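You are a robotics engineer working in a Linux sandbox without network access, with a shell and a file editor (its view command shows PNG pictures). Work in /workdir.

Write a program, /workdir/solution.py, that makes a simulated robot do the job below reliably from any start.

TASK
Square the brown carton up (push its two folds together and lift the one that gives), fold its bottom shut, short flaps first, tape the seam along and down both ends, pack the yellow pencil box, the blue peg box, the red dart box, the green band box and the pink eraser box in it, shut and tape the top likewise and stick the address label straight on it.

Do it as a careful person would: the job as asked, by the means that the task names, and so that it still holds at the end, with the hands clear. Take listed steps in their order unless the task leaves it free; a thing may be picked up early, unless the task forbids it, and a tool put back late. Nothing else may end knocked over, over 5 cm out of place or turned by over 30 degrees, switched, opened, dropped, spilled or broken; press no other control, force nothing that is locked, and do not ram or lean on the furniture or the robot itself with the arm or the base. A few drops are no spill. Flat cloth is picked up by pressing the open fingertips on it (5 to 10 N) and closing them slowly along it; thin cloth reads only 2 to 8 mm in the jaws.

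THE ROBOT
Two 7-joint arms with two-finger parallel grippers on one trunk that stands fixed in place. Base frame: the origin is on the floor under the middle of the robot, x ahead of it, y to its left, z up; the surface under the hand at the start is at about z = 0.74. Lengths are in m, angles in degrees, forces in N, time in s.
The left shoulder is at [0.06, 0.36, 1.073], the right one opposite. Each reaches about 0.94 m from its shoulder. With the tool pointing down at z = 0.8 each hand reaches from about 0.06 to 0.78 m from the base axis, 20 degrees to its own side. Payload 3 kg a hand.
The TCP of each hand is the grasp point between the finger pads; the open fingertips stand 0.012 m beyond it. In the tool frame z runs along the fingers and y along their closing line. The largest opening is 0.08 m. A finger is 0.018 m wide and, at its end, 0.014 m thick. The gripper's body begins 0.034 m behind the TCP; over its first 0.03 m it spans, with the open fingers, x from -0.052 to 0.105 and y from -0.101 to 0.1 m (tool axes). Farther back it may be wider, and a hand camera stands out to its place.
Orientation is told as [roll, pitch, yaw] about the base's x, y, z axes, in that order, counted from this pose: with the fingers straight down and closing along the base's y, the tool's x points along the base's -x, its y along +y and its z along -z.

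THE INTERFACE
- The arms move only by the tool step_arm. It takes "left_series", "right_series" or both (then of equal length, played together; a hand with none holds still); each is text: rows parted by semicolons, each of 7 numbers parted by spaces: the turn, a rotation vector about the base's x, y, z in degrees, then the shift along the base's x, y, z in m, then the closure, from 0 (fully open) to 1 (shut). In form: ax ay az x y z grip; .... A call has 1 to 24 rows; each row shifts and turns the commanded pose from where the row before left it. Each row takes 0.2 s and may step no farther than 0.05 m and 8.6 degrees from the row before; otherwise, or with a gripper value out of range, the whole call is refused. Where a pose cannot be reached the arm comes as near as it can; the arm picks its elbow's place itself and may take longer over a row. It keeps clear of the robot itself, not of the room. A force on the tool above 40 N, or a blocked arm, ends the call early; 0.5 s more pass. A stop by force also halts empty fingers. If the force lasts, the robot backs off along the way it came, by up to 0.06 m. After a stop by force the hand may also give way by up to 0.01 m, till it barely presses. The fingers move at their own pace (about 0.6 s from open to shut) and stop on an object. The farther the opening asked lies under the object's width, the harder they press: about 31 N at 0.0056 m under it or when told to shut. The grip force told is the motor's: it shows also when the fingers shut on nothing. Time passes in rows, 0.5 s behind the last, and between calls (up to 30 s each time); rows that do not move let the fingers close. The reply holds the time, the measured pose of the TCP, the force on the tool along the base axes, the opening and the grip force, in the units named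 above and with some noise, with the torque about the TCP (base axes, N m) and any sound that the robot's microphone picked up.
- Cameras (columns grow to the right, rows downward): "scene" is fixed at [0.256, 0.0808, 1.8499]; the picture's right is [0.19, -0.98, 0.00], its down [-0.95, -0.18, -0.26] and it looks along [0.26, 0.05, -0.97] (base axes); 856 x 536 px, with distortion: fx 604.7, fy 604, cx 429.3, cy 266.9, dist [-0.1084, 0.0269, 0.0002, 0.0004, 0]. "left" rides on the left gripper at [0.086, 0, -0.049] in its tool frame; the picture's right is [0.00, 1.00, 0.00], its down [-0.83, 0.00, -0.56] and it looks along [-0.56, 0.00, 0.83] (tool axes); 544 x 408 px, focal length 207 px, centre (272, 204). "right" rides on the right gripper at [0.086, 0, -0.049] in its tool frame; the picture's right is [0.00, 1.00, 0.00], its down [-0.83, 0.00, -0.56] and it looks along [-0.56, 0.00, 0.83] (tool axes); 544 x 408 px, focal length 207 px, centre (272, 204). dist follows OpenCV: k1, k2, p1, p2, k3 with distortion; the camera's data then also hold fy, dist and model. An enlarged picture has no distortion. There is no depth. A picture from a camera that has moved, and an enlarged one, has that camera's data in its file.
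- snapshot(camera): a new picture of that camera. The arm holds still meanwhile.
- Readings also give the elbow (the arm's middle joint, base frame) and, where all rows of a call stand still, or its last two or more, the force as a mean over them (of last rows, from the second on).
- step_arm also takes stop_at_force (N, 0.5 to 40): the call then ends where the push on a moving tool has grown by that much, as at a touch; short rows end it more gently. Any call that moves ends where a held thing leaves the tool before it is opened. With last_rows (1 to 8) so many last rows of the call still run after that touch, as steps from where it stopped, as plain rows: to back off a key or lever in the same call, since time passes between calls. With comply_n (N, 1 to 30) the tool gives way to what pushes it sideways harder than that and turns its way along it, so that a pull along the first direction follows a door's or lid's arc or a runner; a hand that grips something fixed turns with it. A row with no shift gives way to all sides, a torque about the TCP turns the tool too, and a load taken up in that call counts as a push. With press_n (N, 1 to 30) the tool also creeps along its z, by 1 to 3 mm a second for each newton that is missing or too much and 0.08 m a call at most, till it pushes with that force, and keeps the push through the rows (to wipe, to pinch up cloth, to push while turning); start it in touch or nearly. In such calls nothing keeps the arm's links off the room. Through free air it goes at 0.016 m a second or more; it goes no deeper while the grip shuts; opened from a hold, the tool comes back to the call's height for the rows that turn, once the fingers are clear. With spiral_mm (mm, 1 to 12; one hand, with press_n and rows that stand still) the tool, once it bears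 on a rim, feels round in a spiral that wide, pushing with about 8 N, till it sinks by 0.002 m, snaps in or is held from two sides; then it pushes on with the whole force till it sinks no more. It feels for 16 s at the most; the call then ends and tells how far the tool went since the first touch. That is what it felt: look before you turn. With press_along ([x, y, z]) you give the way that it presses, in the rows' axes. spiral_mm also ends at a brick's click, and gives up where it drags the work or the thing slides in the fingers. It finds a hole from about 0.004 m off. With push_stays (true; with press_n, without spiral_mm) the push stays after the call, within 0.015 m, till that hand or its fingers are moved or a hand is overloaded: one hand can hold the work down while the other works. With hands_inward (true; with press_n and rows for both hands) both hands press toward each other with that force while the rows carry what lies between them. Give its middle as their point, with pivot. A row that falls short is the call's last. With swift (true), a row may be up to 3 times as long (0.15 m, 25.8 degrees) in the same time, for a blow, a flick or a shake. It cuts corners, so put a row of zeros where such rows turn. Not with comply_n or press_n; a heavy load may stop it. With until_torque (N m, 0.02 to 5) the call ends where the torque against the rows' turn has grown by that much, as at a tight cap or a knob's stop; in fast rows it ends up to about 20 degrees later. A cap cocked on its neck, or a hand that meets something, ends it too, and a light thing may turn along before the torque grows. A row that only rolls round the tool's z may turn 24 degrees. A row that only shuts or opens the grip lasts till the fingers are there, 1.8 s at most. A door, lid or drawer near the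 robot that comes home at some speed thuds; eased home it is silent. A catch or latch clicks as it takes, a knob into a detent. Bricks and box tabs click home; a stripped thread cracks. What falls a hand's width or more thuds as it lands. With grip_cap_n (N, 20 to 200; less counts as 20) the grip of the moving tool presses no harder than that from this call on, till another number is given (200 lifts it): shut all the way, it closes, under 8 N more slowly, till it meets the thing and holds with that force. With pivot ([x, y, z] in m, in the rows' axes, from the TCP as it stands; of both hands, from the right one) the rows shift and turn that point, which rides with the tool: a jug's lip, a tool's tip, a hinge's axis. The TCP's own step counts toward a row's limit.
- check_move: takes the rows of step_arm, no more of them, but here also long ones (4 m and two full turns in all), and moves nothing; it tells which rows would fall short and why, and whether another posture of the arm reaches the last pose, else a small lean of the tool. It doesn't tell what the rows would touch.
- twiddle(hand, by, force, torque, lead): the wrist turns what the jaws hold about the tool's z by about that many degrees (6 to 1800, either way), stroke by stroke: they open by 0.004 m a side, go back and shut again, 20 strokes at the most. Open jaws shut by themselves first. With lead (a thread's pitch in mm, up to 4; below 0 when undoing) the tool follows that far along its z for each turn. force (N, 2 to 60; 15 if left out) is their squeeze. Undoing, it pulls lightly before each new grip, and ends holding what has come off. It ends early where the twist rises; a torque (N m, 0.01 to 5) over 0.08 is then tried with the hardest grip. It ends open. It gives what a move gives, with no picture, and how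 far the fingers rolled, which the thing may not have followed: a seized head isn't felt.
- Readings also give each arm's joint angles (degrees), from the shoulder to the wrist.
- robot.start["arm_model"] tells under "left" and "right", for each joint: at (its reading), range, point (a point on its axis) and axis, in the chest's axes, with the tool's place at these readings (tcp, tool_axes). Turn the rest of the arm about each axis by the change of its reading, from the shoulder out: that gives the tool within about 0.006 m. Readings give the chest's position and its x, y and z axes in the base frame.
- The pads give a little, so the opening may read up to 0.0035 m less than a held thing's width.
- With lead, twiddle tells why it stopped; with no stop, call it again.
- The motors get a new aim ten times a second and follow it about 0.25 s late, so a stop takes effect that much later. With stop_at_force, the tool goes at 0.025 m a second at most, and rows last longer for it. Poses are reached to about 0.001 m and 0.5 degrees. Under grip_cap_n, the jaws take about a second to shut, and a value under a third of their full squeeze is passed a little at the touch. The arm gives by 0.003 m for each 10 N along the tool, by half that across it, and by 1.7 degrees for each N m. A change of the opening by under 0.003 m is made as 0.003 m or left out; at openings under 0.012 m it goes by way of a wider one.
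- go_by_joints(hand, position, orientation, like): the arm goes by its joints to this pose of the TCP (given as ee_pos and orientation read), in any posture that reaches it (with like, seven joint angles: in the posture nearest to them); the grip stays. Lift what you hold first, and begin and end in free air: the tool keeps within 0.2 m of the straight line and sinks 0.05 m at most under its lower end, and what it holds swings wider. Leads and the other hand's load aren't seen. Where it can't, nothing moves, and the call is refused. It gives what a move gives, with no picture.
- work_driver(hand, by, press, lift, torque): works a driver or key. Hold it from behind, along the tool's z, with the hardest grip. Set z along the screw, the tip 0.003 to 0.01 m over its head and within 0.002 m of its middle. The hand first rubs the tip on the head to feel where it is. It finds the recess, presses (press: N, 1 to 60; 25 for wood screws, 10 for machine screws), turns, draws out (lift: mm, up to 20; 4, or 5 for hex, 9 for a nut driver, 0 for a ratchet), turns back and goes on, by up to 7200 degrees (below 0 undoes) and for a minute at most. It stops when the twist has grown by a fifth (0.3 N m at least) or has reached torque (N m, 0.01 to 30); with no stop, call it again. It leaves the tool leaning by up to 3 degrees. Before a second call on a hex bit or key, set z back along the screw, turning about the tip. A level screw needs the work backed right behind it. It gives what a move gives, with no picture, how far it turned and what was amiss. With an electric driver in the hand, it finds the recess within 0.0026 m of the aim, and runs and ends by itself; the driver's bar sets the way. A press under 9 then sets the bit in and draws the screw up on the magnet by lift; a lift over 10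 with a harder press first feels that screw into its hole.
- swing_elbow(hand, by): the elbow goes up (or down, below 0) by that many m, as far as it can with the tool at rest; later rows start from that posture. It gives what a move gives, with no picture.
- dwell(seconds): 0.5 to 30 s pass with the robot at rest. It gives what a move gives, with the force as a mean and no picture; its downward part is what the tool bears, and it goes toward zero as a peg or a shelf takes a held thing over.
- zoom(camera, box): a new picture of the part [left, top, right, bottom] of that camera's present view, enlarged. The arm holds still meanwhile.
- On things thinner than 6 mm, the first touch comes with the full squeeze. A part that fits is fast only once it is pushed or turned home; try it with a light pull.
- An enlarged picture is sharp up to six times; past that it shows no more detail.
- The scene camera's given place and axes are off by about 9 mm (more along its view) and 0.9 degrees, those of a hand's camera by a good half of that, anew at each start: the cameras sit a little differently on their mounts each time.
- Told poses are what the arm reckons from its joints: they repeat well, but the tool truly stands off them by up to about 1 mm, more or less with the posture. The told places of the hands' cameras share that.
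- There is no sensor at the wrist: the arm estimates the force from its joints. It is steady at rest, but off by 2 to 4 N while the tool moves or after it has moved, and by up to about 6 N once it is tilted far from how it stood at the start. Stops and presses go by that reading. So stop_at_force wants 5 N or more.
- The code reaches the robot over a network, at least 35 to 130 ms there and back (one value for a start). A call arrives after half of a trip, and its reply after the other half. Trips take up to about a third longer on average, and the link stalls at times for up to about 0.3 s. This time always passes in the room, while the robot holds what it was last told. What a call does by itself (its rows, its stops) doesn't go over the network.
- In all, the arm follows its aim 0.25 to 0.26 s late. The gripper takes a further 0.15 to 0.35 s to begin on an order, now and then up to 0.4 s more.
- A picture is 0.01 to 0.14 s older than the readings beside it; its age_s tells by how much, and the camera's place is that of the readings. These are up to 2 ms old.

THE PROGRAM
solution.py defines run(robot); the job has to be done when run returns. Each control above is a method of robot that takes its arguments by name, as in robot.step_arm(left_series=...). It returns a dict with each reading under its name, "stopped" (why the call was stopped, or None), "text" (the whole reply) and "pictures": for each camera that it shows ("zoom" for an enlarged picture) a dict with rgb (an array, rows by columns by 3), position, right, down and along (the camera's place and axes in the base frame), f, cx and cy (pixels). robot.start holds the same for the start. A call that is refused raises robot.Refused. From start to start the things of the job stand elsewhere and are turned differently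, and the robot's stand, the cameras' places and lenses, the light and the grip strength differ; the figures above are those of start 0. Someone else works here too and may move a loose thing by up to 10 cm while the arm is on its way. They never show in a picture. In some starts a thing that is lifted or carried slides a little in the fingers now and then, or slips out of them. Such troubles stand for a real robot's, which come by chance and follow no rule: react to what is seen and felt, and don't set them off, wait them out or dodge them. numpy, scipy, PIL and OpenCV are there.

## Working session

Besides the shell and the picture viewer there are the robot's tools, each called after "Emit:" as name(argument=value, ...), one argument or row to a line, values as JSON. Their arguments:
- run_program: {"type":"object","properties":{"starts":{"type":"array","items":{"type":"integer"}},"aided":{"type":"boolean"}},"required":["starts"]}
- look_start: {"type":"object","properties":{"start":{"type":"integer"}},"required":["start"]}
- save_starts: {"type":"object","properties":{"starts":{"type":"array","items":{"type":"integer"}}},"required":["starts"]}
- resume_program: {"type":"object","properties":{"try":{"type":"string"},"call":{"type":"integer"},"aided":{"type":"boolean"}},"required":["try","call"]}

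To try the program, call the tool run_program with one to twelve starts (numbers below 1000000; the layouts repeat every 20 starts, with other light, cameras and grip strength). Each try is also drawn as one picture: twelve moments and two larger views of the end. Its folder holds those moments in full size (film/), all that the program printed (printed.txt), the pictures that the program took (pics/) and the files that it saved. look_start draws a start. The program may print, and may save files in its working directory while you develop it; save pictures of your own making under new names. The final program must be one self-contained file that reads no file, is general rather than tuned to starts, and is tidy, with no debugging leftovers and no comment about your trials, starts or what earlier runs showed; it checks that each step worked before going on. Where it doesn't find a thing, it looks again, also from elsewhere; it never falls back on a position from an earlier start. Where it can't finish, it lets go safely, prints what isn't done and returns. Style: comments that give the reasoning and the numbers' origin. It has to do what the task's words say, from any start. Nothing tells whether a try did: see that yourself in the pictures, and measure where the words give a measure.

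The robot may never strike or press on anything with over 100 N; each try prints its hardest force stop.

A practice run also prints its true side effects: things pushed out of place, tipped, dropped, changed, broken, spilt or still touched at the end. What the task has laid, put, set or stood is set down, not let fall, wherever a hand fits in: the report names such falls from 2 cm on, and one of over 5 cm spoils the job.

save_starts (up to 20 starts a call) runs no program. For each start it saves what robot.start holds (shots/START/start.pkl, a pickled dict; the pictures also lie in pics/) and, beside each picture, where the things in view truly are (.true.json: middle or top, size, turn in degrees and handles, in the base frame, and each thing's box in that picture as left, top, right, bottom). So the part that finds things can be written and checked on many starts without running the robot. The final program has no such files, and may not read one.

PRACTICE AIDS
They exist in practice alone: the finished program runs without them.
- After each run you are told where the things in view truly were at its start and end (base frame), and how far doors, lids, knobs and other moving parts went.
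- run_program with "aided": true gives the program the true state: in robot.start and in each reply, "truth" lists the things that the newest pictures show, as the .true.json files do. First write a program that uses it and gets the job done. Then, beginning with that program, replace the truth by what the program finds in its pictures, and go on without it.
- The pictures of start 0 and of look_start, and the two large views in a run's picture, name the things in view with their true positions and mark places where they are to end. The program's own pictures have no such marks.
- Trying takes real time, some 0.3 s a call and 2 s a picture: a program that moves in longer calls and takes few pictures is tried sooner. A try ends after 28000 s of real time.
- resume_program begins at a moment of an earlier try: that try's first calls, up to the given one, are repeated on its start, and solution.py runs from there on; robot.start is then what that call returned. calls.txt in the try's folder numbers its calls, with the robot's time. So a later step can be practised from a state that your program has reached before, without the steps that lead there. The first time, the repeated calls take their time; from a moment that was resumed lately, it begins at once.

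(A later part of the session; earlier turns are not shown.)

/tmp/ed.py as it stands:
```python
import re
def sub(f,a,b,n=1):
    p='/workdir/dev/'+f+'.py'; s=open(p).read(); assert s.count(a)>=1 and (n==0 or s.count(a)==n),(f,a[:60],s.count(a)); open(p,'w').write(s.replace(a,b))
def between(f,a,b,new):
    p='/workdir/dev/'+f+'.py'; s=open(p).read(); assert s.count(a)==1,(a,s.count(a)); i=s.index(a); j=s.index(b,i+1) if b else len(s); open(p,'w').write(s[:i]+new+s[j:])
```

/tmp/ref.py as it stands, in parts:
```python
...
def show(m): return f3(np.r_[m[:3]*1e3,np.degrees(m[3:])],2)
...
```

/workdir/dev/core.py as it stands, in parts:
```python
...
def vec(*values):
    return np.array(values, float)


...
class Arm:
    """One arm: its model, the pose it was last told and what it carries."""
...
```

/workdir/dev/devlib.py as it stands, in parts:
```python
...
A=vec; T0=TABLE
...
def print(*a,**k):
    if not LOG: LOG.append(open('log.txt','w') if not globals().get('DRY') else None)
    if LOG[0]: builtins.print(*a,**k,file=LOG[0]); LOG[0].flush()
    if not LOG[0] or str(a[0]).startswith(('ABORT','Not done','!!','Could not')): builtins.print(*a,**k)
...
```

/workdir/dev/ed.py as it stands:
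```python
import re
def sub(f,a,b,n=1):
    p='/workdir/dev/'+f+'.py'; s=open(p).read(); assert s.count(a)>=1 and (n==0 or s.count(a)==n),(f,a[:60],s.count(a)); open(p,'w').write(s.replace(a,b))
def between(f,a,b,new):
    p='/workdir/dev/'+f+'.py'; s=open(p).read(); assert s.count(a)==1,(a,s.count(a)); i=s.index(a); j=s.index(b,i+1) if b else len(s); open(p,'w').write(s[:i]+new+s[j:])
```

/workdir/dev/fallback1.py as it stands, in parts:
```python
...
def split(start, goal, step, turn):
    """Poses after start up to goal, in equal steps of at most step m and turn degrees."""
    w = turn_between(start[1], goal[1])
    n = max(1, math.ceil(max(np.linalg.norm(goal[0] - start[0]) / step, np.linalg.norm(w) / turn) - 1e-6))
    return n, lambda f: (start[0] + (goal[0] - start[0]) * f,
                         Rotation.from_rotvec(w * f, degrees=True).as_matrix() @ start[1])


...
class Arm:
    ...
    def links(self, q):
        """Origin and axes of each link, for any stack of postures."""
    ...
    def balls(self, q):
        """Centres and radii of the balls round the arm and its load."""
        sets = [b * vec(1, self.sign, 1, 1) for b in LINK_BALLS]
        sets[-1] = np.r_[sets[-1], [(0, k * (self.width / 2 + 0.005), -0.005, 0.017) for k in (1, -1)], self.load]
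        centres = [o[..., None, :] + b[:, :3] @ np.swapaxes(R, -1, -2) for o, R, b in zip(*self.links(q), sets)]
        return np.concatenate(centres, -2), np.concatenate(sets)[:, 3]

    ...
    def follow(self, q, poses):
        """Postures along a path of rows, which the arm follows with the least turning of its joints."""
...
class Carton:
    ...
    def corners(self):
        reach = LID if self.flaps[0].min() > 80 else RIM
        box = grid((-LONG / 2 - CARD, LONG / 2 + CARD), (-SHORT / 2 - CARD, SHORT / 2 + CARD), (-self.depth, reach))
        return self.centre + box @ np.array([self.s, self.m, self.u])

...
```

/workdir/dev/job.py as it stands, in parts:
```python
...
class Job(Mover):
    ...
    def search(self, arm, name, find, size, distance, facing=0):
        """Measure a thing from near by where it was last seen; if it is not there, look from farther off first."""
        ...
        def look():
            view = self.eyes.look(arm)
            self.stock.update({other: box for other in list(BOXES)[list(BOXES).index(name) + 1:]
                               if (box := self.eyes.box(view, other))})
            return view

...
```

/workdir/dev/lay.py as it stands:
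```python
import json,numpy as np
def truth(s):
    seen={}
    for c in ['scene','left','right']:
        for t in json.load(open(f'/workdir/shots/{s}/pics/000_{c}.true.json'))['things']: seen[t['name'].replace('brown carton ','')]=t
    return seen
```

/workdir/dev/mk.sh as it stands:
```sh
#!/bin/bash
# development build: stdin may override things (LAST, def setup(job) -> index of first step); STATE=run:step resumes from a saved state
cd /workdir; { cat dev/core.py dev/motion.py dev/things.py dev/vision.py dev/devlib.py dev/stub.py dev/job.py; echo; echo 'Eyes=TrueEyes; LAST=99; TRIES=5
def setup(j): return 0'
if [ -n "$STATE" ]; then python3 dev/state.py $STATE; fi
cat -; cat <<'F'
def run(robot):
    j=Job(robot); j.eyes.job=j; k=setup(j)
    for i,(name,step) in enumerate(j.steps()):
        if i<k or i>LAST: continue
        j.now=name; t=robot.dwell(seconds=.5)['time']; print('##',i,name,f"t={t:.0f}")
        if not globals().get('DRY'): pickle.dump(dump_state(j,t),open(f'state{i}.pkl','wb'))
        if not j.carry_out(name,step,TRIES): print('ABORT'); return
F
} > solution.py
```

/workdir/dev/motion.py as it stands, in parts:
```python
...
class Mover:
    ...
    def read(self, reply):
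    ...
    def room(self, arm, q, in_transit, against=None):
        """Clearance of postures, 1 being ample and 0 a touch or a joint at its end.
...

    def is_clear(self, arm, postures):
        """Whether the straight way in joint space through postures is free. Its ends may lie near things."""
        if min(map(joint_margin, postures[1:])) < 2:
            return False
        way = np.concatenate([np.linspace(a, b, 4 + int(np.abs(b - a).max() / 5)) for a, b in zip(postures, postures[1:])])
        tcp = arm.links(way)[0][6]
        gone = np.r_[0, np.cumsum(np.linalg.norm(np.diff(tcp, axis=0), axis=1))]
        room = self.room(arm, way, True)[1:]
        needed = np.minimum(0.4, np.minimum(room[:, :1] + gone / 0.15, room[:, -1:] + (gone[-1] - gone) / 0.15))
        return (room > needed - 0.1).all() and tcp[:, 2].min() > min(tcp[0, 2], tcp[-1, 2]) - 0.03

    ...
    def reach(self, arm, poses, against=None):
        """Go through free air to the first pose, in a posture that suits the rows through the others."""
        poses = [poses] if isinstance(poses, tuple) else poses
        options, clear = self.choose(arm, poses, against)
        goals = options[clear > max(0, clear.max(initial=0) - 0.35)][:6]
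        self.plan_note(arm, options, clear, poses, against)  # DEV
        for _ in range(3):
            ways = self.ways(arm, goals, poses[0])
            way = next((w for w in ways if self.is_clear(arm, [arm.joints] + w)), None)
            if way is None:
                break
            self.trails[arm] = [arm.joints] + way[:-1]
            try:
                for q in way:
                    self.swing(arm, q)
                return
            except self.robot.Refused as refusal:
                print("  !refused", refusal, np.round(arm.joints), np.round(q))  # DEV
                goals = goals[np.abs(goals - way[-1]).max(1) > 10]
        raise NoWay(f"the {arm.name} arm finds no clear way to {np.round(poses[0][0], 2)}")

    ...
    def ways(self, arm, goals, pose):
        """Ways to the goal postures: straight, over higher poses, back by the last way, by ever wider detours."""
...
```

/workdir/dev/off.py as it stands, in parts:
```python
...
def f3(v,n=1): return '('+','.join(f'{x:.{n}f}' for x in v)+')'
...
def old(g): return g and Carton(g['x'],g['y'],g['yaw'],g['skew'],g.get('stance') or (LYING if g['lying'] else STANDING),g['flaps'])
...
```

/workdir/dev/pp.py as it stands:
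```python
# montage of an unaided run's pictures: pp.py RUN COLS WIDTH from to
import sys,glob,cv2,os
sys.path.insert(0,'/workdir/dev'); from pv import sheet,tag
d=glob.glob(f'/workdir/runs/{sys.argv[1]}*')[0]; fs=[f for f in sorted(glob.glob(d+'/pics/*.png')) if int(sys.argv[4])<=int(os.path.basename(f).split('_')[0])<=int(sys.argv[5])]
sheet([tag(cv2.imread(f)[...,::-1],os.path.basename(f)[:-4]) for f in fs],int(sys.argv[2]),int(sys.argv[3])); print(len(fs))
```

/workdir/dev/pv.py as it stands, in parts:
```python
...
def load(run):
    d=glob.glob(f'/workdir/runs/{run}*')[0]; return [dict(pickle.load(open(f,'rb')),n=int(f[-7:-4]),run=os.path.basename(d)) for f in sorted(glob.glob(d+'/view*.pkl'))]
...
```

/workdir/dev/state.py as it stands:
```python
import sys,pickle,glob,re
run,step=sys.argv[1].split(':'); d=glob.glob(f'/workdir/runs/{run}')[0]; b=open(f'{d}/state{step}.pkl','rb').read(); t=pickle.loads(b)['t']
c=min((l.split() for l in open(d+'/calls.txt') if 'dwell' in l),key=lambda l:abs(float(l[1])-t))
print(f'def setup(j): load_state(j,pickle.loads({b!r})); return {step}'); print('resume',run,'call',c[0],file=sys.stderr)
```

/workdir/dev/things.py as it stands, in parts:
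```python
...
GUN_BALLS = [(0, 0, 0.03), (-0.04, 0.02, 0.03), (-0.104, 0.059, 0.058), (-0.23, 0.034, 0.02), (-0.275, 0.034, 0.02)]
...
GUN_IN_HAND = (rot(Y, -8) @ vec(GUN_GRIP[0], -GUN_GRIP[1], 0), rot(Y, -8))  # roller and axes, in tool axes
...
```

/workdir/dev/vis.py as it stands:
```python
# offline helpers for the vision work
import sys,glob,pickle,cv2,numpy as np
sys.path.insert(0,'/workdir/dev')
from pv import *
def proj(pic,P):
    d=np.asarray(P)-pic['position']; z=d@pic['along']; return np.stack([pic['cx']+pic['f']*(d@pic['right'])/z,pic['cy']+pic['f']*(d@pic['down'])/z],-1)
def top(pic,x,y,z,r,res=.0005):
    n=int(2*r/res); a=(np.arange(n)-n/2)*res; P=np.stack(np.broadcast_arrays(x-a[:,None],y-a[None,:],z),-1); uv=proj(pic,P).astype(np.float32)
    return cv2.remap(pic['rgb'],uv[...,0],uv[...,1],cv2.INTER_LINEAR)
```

View /workdir/pics/m.png

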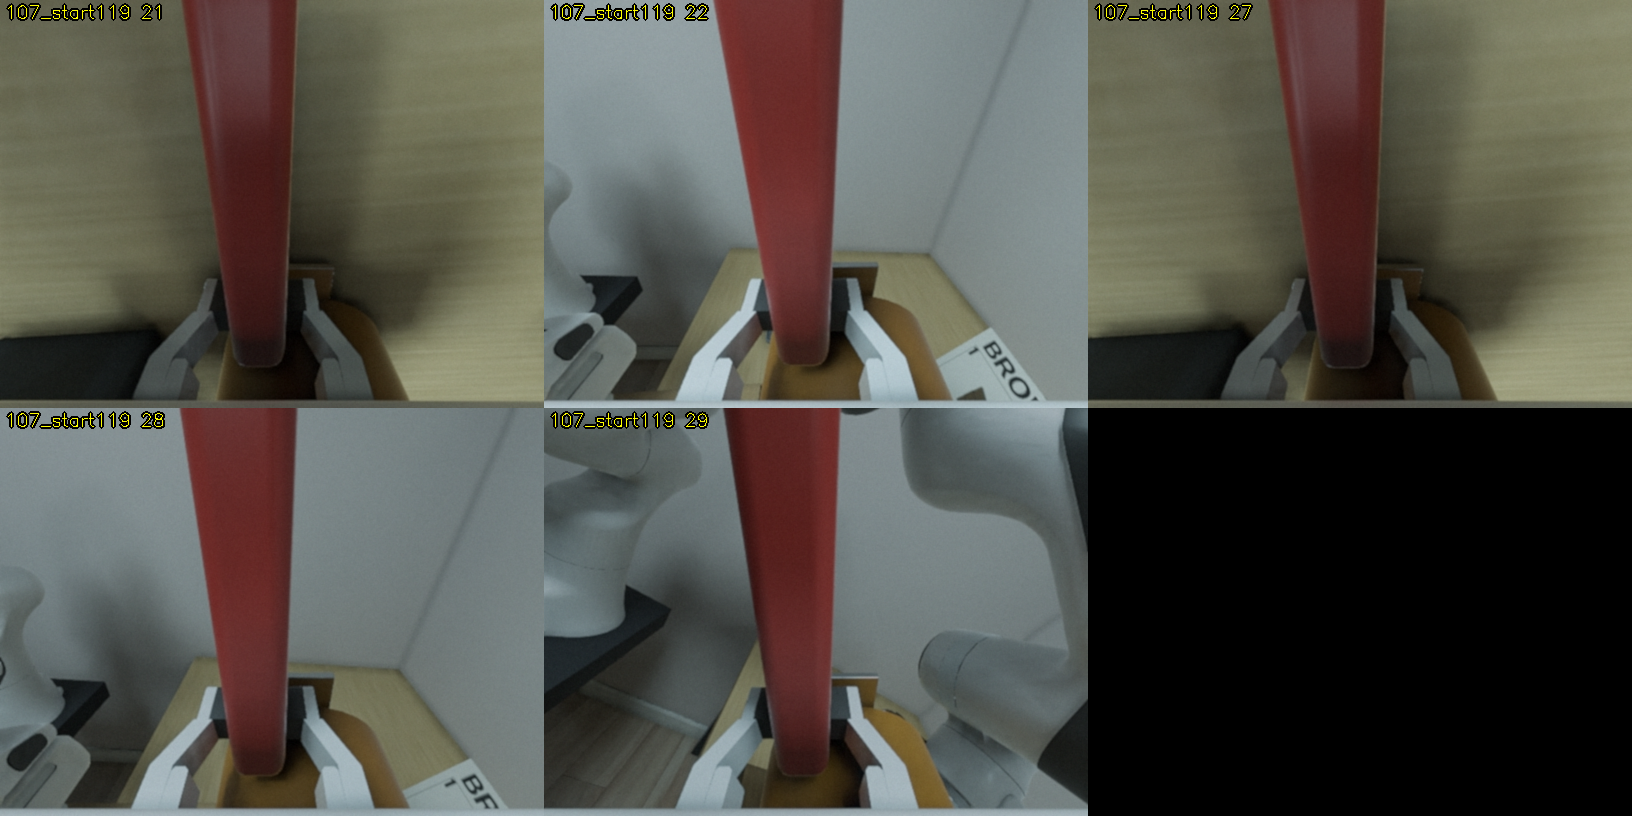

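```bash
cd /workdir; ls runs/107_start119/ | grep -v view | head -30; cat dev/devlib.py | cut -c1-260 | head -30; python3 - <<'E'
import glob,re
for f in sorted(glob.glob('/workdir/runs/1[01]*/log.txt')):
    L=open(f).read().split('\n'); out=[]
    for i,l in enumerate(L):
        if l.startswith('[(86.0,-126.0,-39.0)'):
            m0=float(re.search(r'M (-?[\d.]+)',l)[1]); s=''
            for k in L[i+1:i+8]:
                if not k.startswith('[(86.0,-') or k.startswith('[(86.0,-126'): break
                s+=f" {float(re.search(r'M (-?[\d.]+)',k)[1])-m0:.2f}"+('^' if ',-4.0)' in k[:24] else '')+('r' if 'rip' in k else '')
            out.append(s)
    g=re.findall(r'\[gun ([\d.]+)',open(f).read())
    if out: print(f[14:26],g[0],' |'.join(out))
E
```

```text
calls.txt
film
film.png
log.txt
pics
printed.txt
solution.py
state0.pkl
state1.pkl
state10.pkl
state11.pkl
state12.pkl
state13.pkl
state14.pkl
state15.pkl
state2.pkl
state3.pkl
state4.pkl
state5.pkl
state6.pkl
state7.pkl
state8.pkl
state9.pkl


# ---- development aids (left out of the final file)
np.set_printoptions(precision=4, suppress=True, linewidth=200)
A=vec; T0=TABLE
import builtins
LOG=[]
def print(*a,**k):
    if not LOG: LOG.append(open('log.txt','w') if not globals().get('DRY') else None)
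    if LOG[0]: builtins.print(*a,**k,file=LOG[0]); LOG[0].flush()
    if not LOG[0] or str(a[0]).startswith(('ABORT','Not done','!!','Could not')): builtins.print(*a,**k)
def f3(v,n=1): return '('+','.join(f'{x:.{n}f}' for x in v)+')'
def _audit(s,lines):
    for arm,line in lines.items():
        path=arm.follow(arm.joints,[arm.pose]+line); r=s.room(arm,path,False).min(1)
        if len(lines)>1: r=r[:4]
        if 'square' in s.now: r[2]=1
        if r.min()<.0 and getattr(s,'warned',0)<6: s.warned=getattr(s,'warned',0)+1; print('  !audit',arm.name,'lim/wall/free/own/other',f3(r,2),f3(line[-1][0],3),f3(path[-1],0))
Mover.audit=_audit
def _pn(s,arm,o,c,poses,against):
    if len(c)==0: print('  !plan',arm.name,'no IK',f3(poses[0][0],3))
    elif c.max()<.4:
        k=c.argmax(); P=arm.follow(o[k],poses); r=s.room(arm,P,False,against); print('  !plan',arm.name,sys._getframe(2).f_code.co_name,f3(r.min(1),2),f3(r.argmin(1)/max(1,len(P)-1),1),f3(o[k],0),'->',f3(P[r.min(0).argmin()],0))
import sys
Mover.plan_note=_pn
Mover.way_note=lambda s,arm,q: np.abs(q-arm.joints).max()>4 and print('  !way',arm.name,f3(q,0),f3(arm.joints,0))
def _show(s,tag='',*arms):
    print(f'[{tag}]'+''.join(f" |{a.name[0].upper()} {f3(a.measured[0]*1000,0)} e{f3((a.measured[0]-a.pose[0])*1000)} F{f3(a.force)} w{a.width*1000:.1f}" for a in arms or s.arms),*s.sounds); s.sounds.clear()
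Mover.show=_show
def _look(s,p,w=0.5,c='scene'):
104_start110 20.8  0.60r 0.76^r
105_start112 42.1  0.99r 0.88^r | 0.83r 0.96^r
105_start113 36.0  0.69r 0.91^r | 0.78r 0.95^r
105_start114 39.9  0.70r 0.91^r | 0.73r 0.98^r
105_start115 40.4  0.78r 0.87^r
107_start116 44.6  0.65r 0.60^r | 0.60r 0.68^r
107_start117 21.7  0.67 0.75r 0.74^r | 0.70 0.66r 0.65^r
107_start118 27.9  0.81r 0.84^r | 0.81r 0.93^r
107_start119 37.2  0.84 1.07 0.91^ | 0.83 1.12 1.04 1.07 1.05 1.05^ | 1.02r 1.01^r | 0.51r 0.51^r
108_start120 38.4  0.68r 0.80^r
108_start121 24.2  0.86r 0.82^r | 0.68r 0.78^r
108_start122 35.3  0.60r 0.90^r | 0.71r 0.88^r
108_start123 42.2  0.93r 1.06^r | 0.62r 0.96^r
108_start124 31.5  1.03r 1.09^r | 0.96r 0.88^r
108_start125 44.1  0.79r 0.95^r | 0.81r 1.08^r
108_start126 32.8  0.71r 0.94^r
108_start127 20.8  0.54 0.62 0.74r 0.69^r | 0.39 0.59 0.64r 0.64^r
110_start120 38.3  0.65r 0.82^r
111_start128 21.6  0.78r 0.73^r | 0.67r 0.60^r
111_start129 22.7  0.67 0.69r 0.72^r | 0.56 0.61 0.66r 0.70^r
111_start130 43.7  0.77r 0.67^r | 0.80r 1.06^r
111_start131 33.0  0.65 0.93r 0.85^r | 0.35 0.62r 0.67^r
111_start132 23.3  0.82 0.76r 0.86^r | 0.70 0.70r 0.65^r
111_start133 21.9  0.59 0.62 0.68 0.71r 0.71^r | 0.58 0.60 0.57r 0.59^r
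111_start134 25.1  0.75r 0.84^r | 0.87r 0.86^r | 0.61 0.86r 0.92^r
111_start135 28.7  0.68r 0.69^r | 0.39 0.57r 0.54^r
114_start139 31.2  0.76r 0.78^r | 0.67r 1.06^r
```

```bash
cd /workdir; awk '$2>215 && $2<262 {printf "%s:%s:%s ",$1,$2,substr($4,1,4)}' runs/107_start119/calls.txt; sed -n 30,53p dev/devlib.py | cut -c1-330
```

```text
111:215.3:step 112:215.4:snap 113:217.0:step 114:218.8:step 115:219.9:dwel 116:220.0:snap 117:223.5:step 118:227.0:go_b 119:227.1:snap 120:228.8:step 121:229.9:dwel 122:231.5:step 123:232.6:dwel 124:233.5:step 125:234.6:dwel 126:236.7:step 127:237.8:dwel 128:239.1:step 129:240.2:dwel 130:241.2:step 131:242.3:dwel 132:244.0:step 133:245.1:dwel 134:246.0:step 135:247.1:dwel 136:247.9:step 137:249.1:dwel 138:249.9:step 139:251.0:dwel 140:251.9:step 141:253.0:dwel 142:255.1:step 143:256.2:dwel 144:257.6:step 145:258.8:dwel 146:258.9:zoom 147:260.8:step def _look(s,p,w=0.5,c='scene'):
    if c=='scene':
        if not hasattr(s,'cam'): s.cam=s.robot.start.get('pictures',{}).get('scene') or s.robot.snapshot(camera='scene')['pictures']['scene']
        k=s.cam
    else:
        P,R=getattr(s,c).measured; k=dict(position=P+R@A(.086,0,-.049),right=R@Y,down=R@A(-.827,0,-.562),along=R@A(-.562,0,.827),f=206.9,cx=272,cy=204)
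    d=np.asarray(p)-k['position']; z=d@k['along']; u=k['cx']+k['f']*(d@k['right'])/z; v=k['cy']+k['f']*(d@k['down'])/z; a=k['f']*w/2/z
    W,H=(856,536) if c=='scene' else (544,408); a=min(a,W/2); b=a*H/W
    u=min(max(u,a),W-a); v=min(max(v,b),H-b)
    r=s.robot.zoom(camera=c,box=[int(max(0,u-a)),int(max(0,v-b)),int(min(W,u+a)),int(min(H,v+b))])
    s.truth={t['name'].replace('brown carton ',''):t for t in r.get('truth',[])}
    T=s.truth; print('   ',{k.replace(' flap','').replace('bottom','b').replace('top','t'):v['now'] for k,v in T.items() if 'now' in v and(abs(v['now'])>2.5 and abs(v['now']-90)>1.5)}, [T['brown carton'][k] for k in('centre','yaw','tilt')] if 'brown carton' in T else '')
    return r['pictures']['zoom']
Mover.look=_look
Mover.q=lambda s: print('   q',f3(s.left.joints,0),f3(s.right.joints,0))
def dump_state(j,t):
    d={k:v for k,v in vars(j).items() if k not in('robot','eyes','left','right','arms','carton','cam','truth','others','carton_view','trails')}
    return dict(t=t,job=d,carton=j.carton and vars(j.carton),arms=[(a.pose,a.grip,a.load) for a in j.arms],cams={k:dict(vars(c)) for k,c in j.eyes.cameras.items()},n=j.eyes.n,known=j.eyes.known)
def load_state(j,s):
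    vars(j).update(s['job']); j.eyes.n,j.eyes.known=s['n'],s['known']
    for k,c in s['cams'].items(): vars(j.eyes.cameras[k]).update(c)
    if s['carton']: j.carton=Carton(**{k:s['carton'][k] for k in("x", "y", "yaw", "skew", "stance", "flaps")})
    for a,v in zip(j.arms,s['arms']): a.pose,a.grip,a.load=v
    if s['carton']: j.see_carton(j.left)
```

```bash
cd /workdir; dev/mk.sh <<'E'
def setup(j):
    j.now='x'
    for c,p,w in (('scene',A(.65,.06,.9),.35),('right',A(.65,.06,.88),.4),('left',A(.6,.06,.9),.4)):
        j.look(p,w,c); print(c,{k:v for k,v in j.truth.items() if 'gun' in k or 'tape' in k or 'wall' in k or k=='brown carton'})
    j.show()
    return 99
E
```

```text
(no output)
```

Emit:
resume_program(
  try="107_start119",
  call=125,
  aided=true,
)

```text
start 119: the program ran to its end; ended at 236 s after 5 calls; force stops 0; side effects: kit carton back bottom is still touched; kit carton front bottom is still touched; kit gun is still touched; picture: runs/115_start119/film.png
truly, at the start (base frame, m): brown carton middle [0.536, 0.148, 0.742], turned -73.0 degrees; yellow pencil box middle [0.64, 0.357, 0.754], turned 93.0 degrees; brown carton inside top [0.498, 0.136, 0.813], turned -73.0 degrees; blue peg box middle [0.726, 0.358, 0.76], turned 93.0 degrees; red dart box middle [0.81, 0.365, 0.755], turned 93.0 degrees; green band box middle [0.671, 0.467, 0.761], turned 93.0 degrees; pink eraser box middle [0.77, 0.472, 0.757], turned 93.0 degrees; address label middle [0.613, -0.372, 0.815], turned -88.0 degrees; carton leaflet middle [0.867, -0.045, 0.873], turned -93.0 degrees; brown carton back top flap middle [0.655, 0.039, 0.751], turned to 0.0 degrees (shut 90.0, open 0.0); brown carton right top flap middle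 [0.66, 0.009, 0.744], turned to -0.0 degrees (shut 90.0, open 0.0); brown carton back wall middle [0.577, 0.014, 0.751], turned to 178.0 degrees (shut 90.0, open 0.0); brown carton right wall middle [0.586, -0.015, 0.744], turned to 2.0 degrees (shut 90.0, open 0.0); grey stock tray middle [0.723, 0.408, 0.746], turned 93.0 degrees; red tape gun middle [0.574, -0.22, 0.769], turned -4.0 degrees; brown carton right bottom flap middle [0.512, -0.037, 0.744], turned to -0.0 degrees (shut 90.0, open 0.0)
truly, at the end (base frame, m): brown carton middle [0.521, 0.139, 0.857], turned -177.0 degrees; yellow pencil box middle [0.64, 0.357, 0.754], turned 93.0 degrees; brown carton inside top [0.525, 0.068, 0.896], turned -177.0 degrees; blue peg box middle [0.726, 0.358, 0.76], turned 93.0 degrees; red dart box middle [0.81, 0.365, 0.755], turned 93.0 degrees; green band box middle [0.671, 0.467, 0.761], turned 93.0 degrees; pink eraser box middle [0.77, 0.472, 0.757], turned 93.0 degrees; address label middle [0.613, -0.372, 0.815], turned -88.0 degrees; brown carton right bottom flap middle [0.455, 0.063, 0.898], turned to 89.7 degrees (shut 90.0, open 0.0); red tape gun middle [0.671, 0.054, 1.008], turned -2.0 degrees; brown carton right wall middle [0.42, 0.062, 0.856], turned to 87.2 degrees (shut 90.0, open 0.0); brown carton back bottom flap middle [0.52, 0.031, 0.902], turned to 90.0 degrees (shut 90.0, open 0.0); brown carton front bottom flap middle [0.523, 0.104, 0.902], turned to 90.0 degrees (shut 90.0, open 0.0); brown carton back wall middle [0.522, -0.004, 0.857], turned to 92.8 degrees (shut 90.0, open 0.0); brown carton right top flap middle [0.42, 0.063, 0.779], turned to 0.6 degrees (shut 90.0, open 0.0); brown carton left bottom flap middle [0.587, 0.072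, 0.899], turned to 89.7 degrees (shut 90.0, open 0.0)
truly, parts that move: brown carton back top flap turns from 90 (shut) to 0 (open) degrees: 0 at the start, 0 to 1 on the way, 1 at the end; brown carton right top flap turns from 90 (shut) to 0 (open) degrees: -0 at the start, -0 to 0.6 on the way, 0.6 at the end; brown carton back wall turns from 90 (shut) to 0 (open) degrees: 178 at the start, 45 to 178 on the way, 92.8 at the end; brown carton right wall turns from 90 (shut) to 0 (open) degrees: 2 at the start, 2 to 135 on the way, 87.2 at the end; brown carton right bottom flap turns from 90 (shut) to 0 (open) degrees: -0 at the start, -0 to 107.7 on the way, 89.7 at the end; brown carton left top flap turns from 90 (shut) to 0 (open) degrees: 0 at the start, 0 to 0 on the way, 0 at the end; brown carton left wall turns from 90 (shut) to 0 (open) degrees: 2 at the start, 2 to 135 on the way, 89.7 at the end; brown carton back bottom flap turns from 90 (shut) to 0 (open) degrees: 0 at the start, -0.8 to 90 on the way, 90 at the end
```

```bash
cd /workdir; cut -c1-700 runs/115_start119/log.txt | grep -v "^scene\|^left\|^right"; ls runs/115_start119/pics; python3 dev/pp.py 115_start119 3 600 1 999
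```

```text
    {'right wall': 87.2, 'back wall': 92.8} [[0.521, 0.139, 0.857], -177.0, 90]
    {'right wall': 87.2, 'back wall': 92.8} [[0.521, 0.139, 0.857], -177.0, 90]
    {'right wall': 87.2, 'back wall': 92.8} [[0.521, 0.139, 0.857], -177.0, 90]
[] |L (448,62,918) e(0.0,0.0,0.0) F(-2.7,-1.8,8.8) w63.5 |R (650,56,1043) e(0.0,0.0,0.0) F(3.7,-1.2,-4.3) w22.0
157_scene.json
157_scene.png
158_zoom.json
158_zoom.png
159_zoom.json
159_zoom.png
160_zoom.json
160_zoom.png
4
```

View /workdir/pics/m.png

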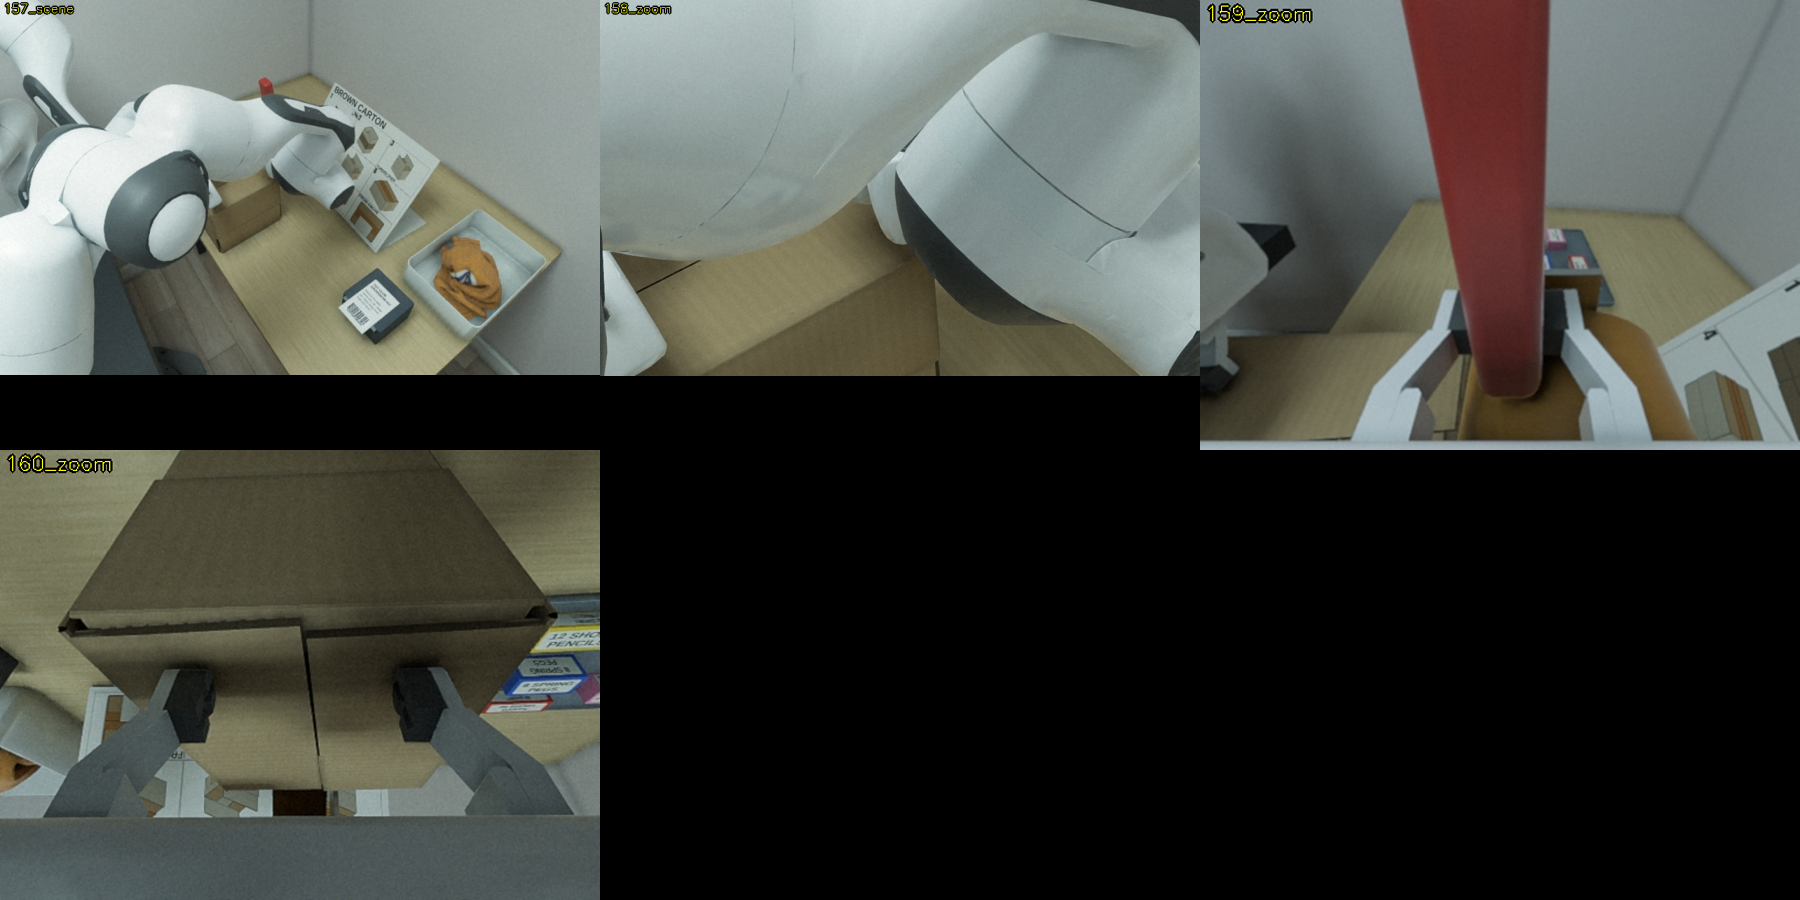

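Emit:
resume_program(
  try="107_start119",
  call=118,
  aided=true,
)

```text
start 119: the program ran to its end; ended at 229 s after 5 calls; force stops 0; side effects: kit carton back bottom is still touched; kit carton front bottom is still touched; kit gun is still touched; picture: runs/116_start119/film.png
truly, at the start (base frame, m): brown carton middle [0.536, 0.148, 0.742], turned -73.0 degrees; yellow pencil box middle [0.64, 0.357, 0.754], turned 93.0 degrees; brown carton inside top [0.498, 0.136, 0.813], turned -73.0 degrees; blue peg box middle [0.726, 0.358, 0.76], turned 93.0 degrees; red dart box middle [0.81, 0.365, 0.755], turned 93.0 degrees; green band box middle [0.671, 0.467, 0.761], turned 93.0 degrees; pink eraser box middle [0.77, 0.472, 0.757], turned 93.0 degrees; address label middle [0.613, -0.372, 0.815], turned -88.0 degrees; carton leaflet middle [0.867, -0.045, 0.873], turned -93.0 degrees; brown carton back top flap middle [0.655, 0.039, 0.751], turned to 0.0 degrees (shut 90.0, open 0.0); brown carton right top flap middle [0.66, 0.009, 0.744], turned to -0.0 degrees (shut 90.0, open 0.0); brown carton back wall middle [0.577, 0.014, 0.751], turned to 178.0 degrees (shut 90.0, open 0.0); brown carton right wall middle [0.586, -0.015, 0.744], turned to 2.0 degrees (shut 90.0, open 0.0); grey stock tray middle [0.723, 0.408, 0.746], turned 93.0 degrees; red tape gun middle [0.574, -0.22, 0.769], turned -4.0 degrees; brown carton right bottom flap middle [0.512, -0.037, 0.744], turned to -0.0 degrees (shut 90.0, open 0.0)
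truly, at the end (base frame, m): brown carton middle [0.522, 0.14, 0.856], turned -177.0 degrees; yellow pencil box middle [0.64, 0.357, 0.754], turned 93.0 degrees; brown carton inside top [0.525, 0.068, 0.896], turned -177.0 degrees; blue peg box middle [0.726, 0.358, 0.76], turned 93.0 degrees; red dart box middle [0.81, 0.365, 0.755], turned 93.0 degrees; green band box middle [0.671, 0.467, 0.761], turned 93.0 degrees; pink eraser box middle [0.77, 0.472, 0.757], turned 93.0 degrees; address label middle [0.613, -0.372, 0.815], turned -88.0 degrees; brown carton right bottom flap middle [0.456, 0.063, 0.898], turned to 89.7 degrees (shut 90.0, open 0.0); red tape gun middle [0.689, 0.056, 1.145], turned 34.0 degrees; brown carton right wall middle [0.42, 0.063, 0.856], turned to 87.2 degrees (shut 90.0, open 0.0); brown carton back bottom flap middle [0.52, 0.032, 0.902], turned to 90.0 degrees (shut 90.0, open 0.0); brown carton front bottom flap middle [0.523, 0.104, 0.902], turned to 89.9 degrees (shut 90.0, open 0.0); brown carton back wall middle [0.522, -0.004, 0.856], turned to 92.8 degrees (shut 90.0, open 0.0); brown carton right top flap middle [0.421, 0.063, 0.779], turned to 0.6 degrees (shut 90.0, open 0.0); brown carton left bottom flap middle [0.588, 0.073, 0.898], turned to 89.7 degrees (shut 90.0, open 0.0)
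truly, parts that move: brown carton back top flap turns from 90 (shut) to 0 (open) degrees: 0 at the start, 0 to 0.8 on the way, 0.6 at the end; brown carton right top flap turns from 90 (shut) to 0 (open) degrees: -0 at the start, -0 to 0.6 on the way, 0.6 at the end; brown carton back wall turns from 90 (shut) to 0 (open) degrees: 178 at the start, 45 to 178 on the way, 92.8 at the end; brown carton right wall turns from 90 (shut) to 0 (open) degrees: 2 at the start, 2 to 135 on the way, 87.2 at the end; brown carton right bottom flap turns from 90 (shut) to 0 (open) degrees: -0 at the start, -0 to 107.7 on the way, 89.7 at the end; brown carton left top flap turns from 90 (shut) to 0 (open) degrees: 0 at the start, 0 to 0 on the way, 0 at the end; brown carton left wall turns from 90 (shut) to 0 (open) degrees: 2 at the start, 2 to 135 on the way, 89.7 at the end; brown carton back bottom flap turns from 90 (shut) to 0 (open) degrees: 0 at the start, -0.8 to 90 on the way, 90 at the end
```

Emit:
resume_program(
  try="107_start119",
  call=117,
  aided=true,
)

```text
start 119: the program ran to its end; ended at 225 s after 5 calls; force stops 0; side effects: kit carton back bottom is still touched; kit carton front bottom is still touched; kit gun is still touched; picture: runs/117_start119/film.png
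truly, at the start (base frame, m): brown carton middle [0.536, 0.148, 0.742], turned -73.0 degrees; yellow pencil box middle [0.64, 0.357, 0.754], turned 93.0 degrees; brown carton inside top [0.498, 0.136, 0.813], turned -73.0 degrees; blue peg box middle [0.726, 0.358, 0.76], turned 93.0 degrees; red dart box middle [0.81, 0.365, 0.755], turned 93.0 degrees; green band box middle [0.671, 0.467, 0.761], turned 93.0 degrees; pink eraser box middle [0.77, 0.472, 0.757], turned 93.0 degrees; address label middle [0.613, -0.372, 0.815], turned -88.0 degrees; carton leaflet middle [0.867, -0.045, 0.873], turned -93.0 degrees; brown carton back top flap middle [0.655, 0.039, 0.751], turned to 0.0 degrees (shut 90.0, open 0.0); brown carton right top flap middle [0.66, 0.009, 0.744], turned to -0.0 degrees (shut 90.0, open 0.0); brown carton back wall middle [0.577, 0.014, 0.751], turned to 178.0 degrees (shut 90.0, open 0.0); brown carton right wall middle [0.586, -0.015, 0.744], turned to 2.0 degrees (shut 90.0, open 0.0); grey stock tray middle [0.723, 0.408, 0.746], turned 93.0 degrees; red tape gun middle [0.574, -0.22, 0.769], turned -4.0 degrees; brown carton right bottom flap middle [0.512, -0.037, 0.744], turned to -0.0 degrees (shut 90.0, open 0.0)
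truly, at the end (base frame, m): brown carton middle [0.525, 0.132, 0.856], turned 178.0 degrees; yellow pencil box middle [0.64, 0.357, 0.754], turned 93.0 degrees; brown carton inside top [0.522, 0.06, 0.896], turned 178.0 degrees; blue peg box middle [0.726, 0.358, 0.76], turned 93.0 degrees; red dart box middle [0.81, 0.365, 0.755], turned 93.0 degrees; green band box middle [0.671, 0.467, 0.761], turned 93.0 degrees; pink eraser box middle [0.77, 0.472, 0.757], turned 93.0 degrees; address label middle [0.613, -0.372, 0.815], turned -88.0 degrees; brown carton right bottom flap middle [0.456, 0.063, 0.898], turned to 89.7 degrees (shut 90.0, open 0.0); red tape gun middle [0.574, -0.22, 0.919], turned -4.0 degrees; brown carton right wall middle [0.421, 0.064, 0.856], turned to 89.9 degrees (shut 90.0, open 0.0); brown carton back bottom flap middle [0.521, 0.024, 0.902], turned to 89.8 degrees (shut 90.0, open 0.0); brown carton front bottom flap middle [0.524, 0.096, 0.902], turned to 89.8 degrees (shut 90.0, open 0.0); brown carton back wall middle [0.519, -0.012, 0.856], turned to 90.1 degrees (shut 90.0, open 0.0); brown carton right top flap middle [0.421, 0.064, 0.779], turned to 0.6 degrees (shut 90.0, open 0.0); brown carton left bottom flap middle [0.588, 0.057, 0.898], turned to 89.7 degrees (shut 90.0, open 0.0)
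truly, parts that move: brown carton back top flap turns from 90 (shut) to 0 (open) degrees: 0 at the start, 0 to 0.8 on the way, 0.6 at the end; brown carton right top flap turns from 90 (shut) to 0 (open) degrees: -0 at the start, -0 to 0.6 on the way, 0.6 at the end; brown carton back wall turns from 90 (shut) to 0 (open) degrees: 178 at the start, 45 to 178 on the way, 90.1 at the end; brown carton right wall turns from 90 (shut) to 0 (open) degrees: 2 at the start, 2 to 135 on the way, 89.9 at the end; brown carton right bottom flap turns from 90 (shut) to 0 (open) degrees: -0 at the start, -0 to 107.7 on the way, 89.7 at the end; brown carton left top flap turns from 90 (shut) to 0 (open) degrees: 0 at the start, 0 to 0 on the way, 0 at the end; brown carton left wall turns from 90 (shut) to 0 (open) degrees: 2 at the start, 2 to 135 on the way, 89.7 at the end; brown carton back bottom flap turns from 90 (shut) to 0 (open) degrees: 0 at the start, -0.8 to 89.8 on the way, 89.8 at the end
```

```bash
cd /workdir; cat > /tmp/k.py <<'E'
exec(open('/workdir/dev/off.py').read())
exec(open('/workdir/dev/motion.py').read())
run,a,b=sys.argv[1],int(sys.argv[2]),int(sys.argv[3])
V={v['n']:v for v in load(run)}; arm=Arm('right',vec(0,0,1.073)); arm.width=.022
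arm.load=np.array([(*(GUN_IN_HAND[0] + GUN_IN_HAND[1] @ vec(-a, b, 0)), r) for a, b, r in GUN_BALLS])
p=V[a]['pose']; q0=arm.follow(V[a]['joints']['right'],[p,(p[0]+.15*Z,p[1])])[-1]; q1=V[b]['joints']['right']; print(f3(q0,0),f3(q1,0))
c=old(V[b]['carton']); lo,hi=c.corners().min(0),c.corners().max(0); print(lo,hi)
for f in np.linspace(0,1,13):
    q=q0+(q1-q0)*f; C,r=arm.balls(q); d=np.linalg.norm(np.clip(C,lo,hi)-C,axis=1)-r
    print(f'{f:.2f}',f3(arm.links(q)[0][6],3),'roller',f3(C[-5],3),d.argmin()-len(d),f'{d.min():.3f}')
E
python3 /tmp/k.py 107_start119 21 22; python3 /tmp/k.py 108_start126 22 23
```

```text
(13,7,1,133,3,48,16) (26,23,-6,99,111,77,51)
[ 0.4148 -0.0167  0.74  ] [0.6284 0.1396 0.9045]
0.00 (0.536,-0.234,0.918) roller (0.707,-0.279,0.919) -13 0.131
0.08 (0.542,-0.212,0.924) roller (0.704,-0.282,0.912) -13 0.124
0.17 (0.548,-0.186,0.932) roller (0.697,-0.278,0.904) -3 0.115
0.25 (0.556,-0.159,0.943) roller (0.689,-0.267,0.896) -1 0.095
0.33 (0.565,-0.131,0.957) roller (0.680,-0.248,0.890) -3 0.080
0.42 (0.575,-0.102,0.974) roller (0.671,-0.223,0.886) -3 0.061
0.50 (0.587,-0.073,0.994) roller (0.662,-0.191,0.886) -3 0.046
0.58 (0.600,-0.045,1.018) roller (0.655,-0.154,0.890) -3 0.040
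0.67 (0.613,-0.018,1.045) roller (0.650,-0.113,0.900) -3 0.046
0.75 (0.627,0.006,1.076) roller (0.647,-0.070,0.917) -5 0.028
0.83 (0.642,0.026,1.109) roller (0.646,-0.026,0.939) -5 0.010
0.92 (0.656,0.043,1.144) roller (0.646,0.016,0.969) -5 0.037
1.00 (0.670,0.056,1.180) roller (0.648,0.057,1.004) -5 0.072
(-1,3,4,138,-1,47,-4) (27,26,-6,95,109,80,53)
[ 0.4167 -0.0128  0.74  ] [0.6276 0.1398 0.9045]
0.00 (0.522,-0.338,0.918) roller (0.699,-0.349,0.917) -13 0.230
0.08 (0.535,-0.309,0.924) roller (0.707,-0.351,0.916) -13 0.213
0.17 (0.548,-0.277,0.931) roller (0.710,-0.346,0.911) -13 0.198
0.25 (0.561,-0.243,0.941) roller (0.709,-0.333,0.905) -3 0.176
0.33 (0.575,-0.206,0.954) roller (0.706,-0.311,0.899) -1 0.146
0.42 (0.588,-0.168,0.971) roller (0.701,-0.281,0.893) -3 0.126
0.50 (0.602,-0.129,0.991) roller (0.694,-0.243,0.891) -3 0.101
0.58 (0.616,-0.091,1.015) roller (0.687,-0.198,0.893) -3 0.081
0.67 (0.629,-0.053,1.042) roller (0.680,-0.148,0.901) -3 0.071
0.75 (0.641,-0.018,1.073) roller (0.673,-0.094,0.916) -5 0.064
0.83 (0.652,0.014,1.107) roller (0.665,-0.039,0.938) -5 0.027
0.92 (0.662,0.044,1.143) roller (0.657,0.016,0.968) -5 0.040
1.00 (0.670,0.069,1.180) roller (0.649,0.069,1.004) -5 0.072
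```

```bash
cd /workdir; cat > /tmp/k.py <<'E'
exec(open('/workdir/dev/off.py').read())
exec(open('/workdir/dev/motion.py').read())
import glob,os
out=[]
for d in sorted(glob.glob('/workdir/runs/1[01]*/log.txt')):
  run=d.split('/')[-2]; H=[v for v in load(run) if v.get('kind')=='handle']
  for a,b in zip(H,H[1:]):
    if a['pose'][0][2]>.8 or b['pose'][0][2]<1 or 'bottom' not in a['step'] or b['n']!=a['n']+1: continue
    arm=Arm('right',vec(0,0,1.073)); arm.width=.022
    arm.load=np.array([(*(GUN_IN_HAND[0] + GUN_IN_HAND[1] @ vec(-x, y, 0)), r) for x, y, r in GUN_BALLS])
    p=a['pose']; p=(p[0]+.15*Z,p[1]); q0=arm.follow(a['joints']['right'],[a['pose'],p])[-1]; q1=b['joints']['right']
    c=old(b['carton']); lo,hi=c.corners().min(0),c.corners().max(0)
    C,r=arm.balls(np.linspace(q0,q1,60)); dj=(np.linalg.norm(np.clip(C,lo,hi)-C,axis=2)-r).min()
    at=split(p,b['pose'],1,1000)[1]; C=np.array([at(f)[0]+arm.load[:,:3]@at(f)[1].T for f in np.linspace(0,1,60)]); dc=(np.linalg.norm(np.clip(C,lo,hi)-C,axis=2)-arm.load[:,3]).min()
    calls=open(d.replace('log','calls')).read()
    out.append((dj,f"{run} {dj*1e3:.0f} {dc*1e3:.0f} turn {(b['answer']-a['answer'])[2]:.1f} {f3(q1-q0,0)}"))
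for o in sorted(out): print(o[1])
E
python3 /tmp/k.py
```

```text
108_start120 -1 32 turn 0.5 (39,20,-41,-39,100,33,23)
108_start122 3 41 turn 0.4 (20,10,-16,-29,109,24,28)
114_start139 7 37 turn 0.1 (15,22,-11,-43,107,34,39)
108_start124 7 38 turn 0.2 (2,22,4,-42,106,32,31)
108_start123 8 32 turn 0.3 (7,32,-5,-52,113,36,25)
111_start135 8 39 turn 0.2 (27,22,-20,-41,110,37,37)
108_start127 9 37 turn 0.2 (23,26,-15,-45,110,36,40)
107_start119 9 39 turn 3.2 (14,16,-8,-34,108,29,35)
107_start119 10 41 turn 0.1 (18,17,-12,-36,108,32,37)
105_start115 11 39 turn 0.1 (4,18,7,-37,106,29,33)
111_start132 12 34 turn 0.0 (14,33,-4,-57,107,37,42)
100_start110 13 31 turn -0.2 (-4,38,13,-58,118,35,52)
100_start110 13 33 turn -0.1 (-5,36,15,-58,113,31,50)
104_start110 15 37 turn -0.1 (6,32,4,-52,117,35,40)
105_start112 15 36 turn 0.3 (4,24,10,-45,111,25,33)
100_start110 15 33 turn -0.1 (-14,37,25,-58,118,31,48)
107_start117 16 36 turn -0.3 (-5,35,24,-56,110,32,31)
107_start118 17 39 turn 0.4 (9,26,7,-46,108,29,36)
111_start129 18 36 turn 0.6 (24,32,-6,-54,101,33,41)
111_start131 18 38 turn 0.4 (20,28,-5,-49,109,35,45)
111_start128 18 39 turn -0.4 (4,21,15,-40,110,24,39)
100_start110 18 33 turn 0.0 (27,38,-17,-58,97,29,62)
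105_start113 18 41 turn 0.1 (4,21,14,-41,101,27,39)
111_start133 18 41 turn 0.4 (20,22,-5,-43,107,34,41)
107_start116 21 46 turn 0.3 (12,15,-1,-33,107,29,50)
108_start126 25 42 turn 2.8 (28,23,-10,-43,110,33,56)
105_start114 26 43 turn 0.2 (9,21,12,-41,105,28,56)
111_start134 27 45 turn 0.3 (26,20,-8,-40,113,31,56)
111_start134 27 44 turn 0.3 (24,20,-4,-40,111,29,52)
108_start121 29 38 turn 0.3 (55,35,-42,-53,96,31,56)
100_start110 51 32 turn -0.1 (-48,63,61,-55,158,22,23)
111_start130 66 37 turn 0.4 (-48,69,63,-46,167,13,2)
108_start125 71 36 turn 0.4 (-47,75,64,-49,168,13,1)
```

```bash
cd /workdir; python3 - <<'E'
exec(open('/workdir/dev/ed.py').read())
sub('motion','''    def is_clear(self, arm, postures):
        """Whether the straight way in joint space through postures is free. Its ends may lie near things."""''','''    def is_clear(self, arm, postures, berth):
        """Whether the straight way in joint space through postures keeps berth (m) off things. Its ends may be nearer."""''')
sub('motion','''        needed = np.minimum(0.4, np.minimum(room[:, :1] + gone / 0.15, room[:, -1:] + (gone[-1] - gone) / 0.15))
''','''        needed = np.minimum(room[:, :1] + gone / 0.15, room[:, -1:] + (gone[-1] - gone) / 0.15)
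        needed = np.minimum(needed, vec(0.4, berth / 0.03, 0.4, 0.4)[:, None])
''')
sub('motion','''            ways = self.ways(arm, goals, poses[0])
            way = next((w for w in ways if self.is_clear(arm, [arm.joints] + w)), None)
''','''            # A fast swing strays from the model by a centimetre or so: a narrow way is the second choice.
            way = next((w for berth, count in ((0.045, 60), (0.012, None)) for w in islice(self.ways(arm, goals, poses[0]), count)
                        if self.is_clear(arm, [arm.joints] + w, berth)), None)
''')
E
cat dev/dryjob.py; cat runs/113_start139/pics/689_zoom.json | head -c 600
```

```text
import sys,time,pickle; sys.path.insert(0,'/workdir/dev'); import fake,numpy as np
from lay import truth
ns={'DRY':1}; exec(open('/workdir/solution.py').read(),ns); globals().update(ns)
Mover.look=lambda *a,**k:None; Mover.show=lambda *a:None; Mover.q=lambda *a:None
def go(i):
    T=truth(i); st=pickle.load(open(f'/workdir/shots/{i}/start.pkl','rb'))
    if 'brown carton' not in T: T['brown carton']=dict(centre=[.43,.03,.742],yaw=-90)
    lab=T['address label']['centre']; fl=T['brown carton']['centre']
    T.setdefault('red tape gun',dict(centre=[lab[0]-.01,lab[1]+.18,.769],yaw=0))
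    T.setdefault('carton leaflet',dict(centre=[fl[0]+.31,0,.87],yaw=-90))
    T.setdefault('grey stock tray',dict(centre=[.46,.36,.746],yaw=4,size=[.225,.27,.012]))
    class E(TrueEyes):
        def __init__(s,r): s.known=T; s.k=0
        def handle(s,v): return vec(0,0,0)
        def look(s,*a): v=lambda:0; v.T=T; return v
        def save(s,*a,**k): pass
        def calibrate(s,views): t=T['brown carton']; e=-heading(t['yaw']); c=np.array(t['centre'])-e*.07; return Carton(c[0],c[1],t['yaw']+90,88,FLAT)
        def bounds(s,views): return (*true_bounds(T),true_tray(T)+Y*.015)
        def gun(s,v): g=true_gun(T); s.k+=1; return (g[0] if s.k==1 else s.job.seen['tape gun']),g[1],Z
        def box(s,v,name): return true_box(T,name)
        def carton(s,v,g): return g[0],1
        def label(s,v,*a): return true_label(T)
        def inside(s,v,c,name): return s.job.seen[name][1]<.15
        def taped(s,v,sp,*a): return np.ones(len(sp),bool)
        def share(s,*a): return 1
        def gapes(s,*a): return False
        def label_slant(s,*a): return 0
    ns['Eyes']=E
    r=fake.make(ns,st['left_joint angles'],st['right_joint angles'],0,0)
    J=ns['Job']; oj=ns['Mover'].jaws
    def jaws(s,arm,o):
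        r.w[arm.name]=0; oj(s,arm,o)
        if o==0: r.w[arm.name]=arm.width=.02 if 'tape' in s.now else next((b[0][1] for k,b in BOXES.items() if k in s.now),.003)
    J.jaws=jaws
    def wait(s,seconds=.5):
        ow(s,seconds); s.sounds+=['rip','snap']
        if 'tape' in s.now and s.gun_home:
            ro=s.right.pose[0]+s.right.pose[1]@s.gun_in_hand[0]-s.carton.top
            s.right.moment=s.carton.n*(ro@s.carton.s>-.12); s.right.force=Z*8*(ro[2]>0)
    ow=ns['Mover'].wait; J.wait=wait
    t=time.time(); ns['run'](r); print('LAYOUT',i,'cpu',round(time.time()-t),'robot',round(r.t),'calls',r.calls)
for i in sys.argv[1:]: go(int(i))
{"position": [0.6158, -0.1076, 0.9724], "right": [-0.9003, -0.4353, -0.0008], "down": [-0.2551, 0.526, 0.8113], "along": [-0.3527, 0.7305, -0.5846], "f": 303.6, "cx": 271.3, "cy": 252.4, "age_s": 0.039}
```

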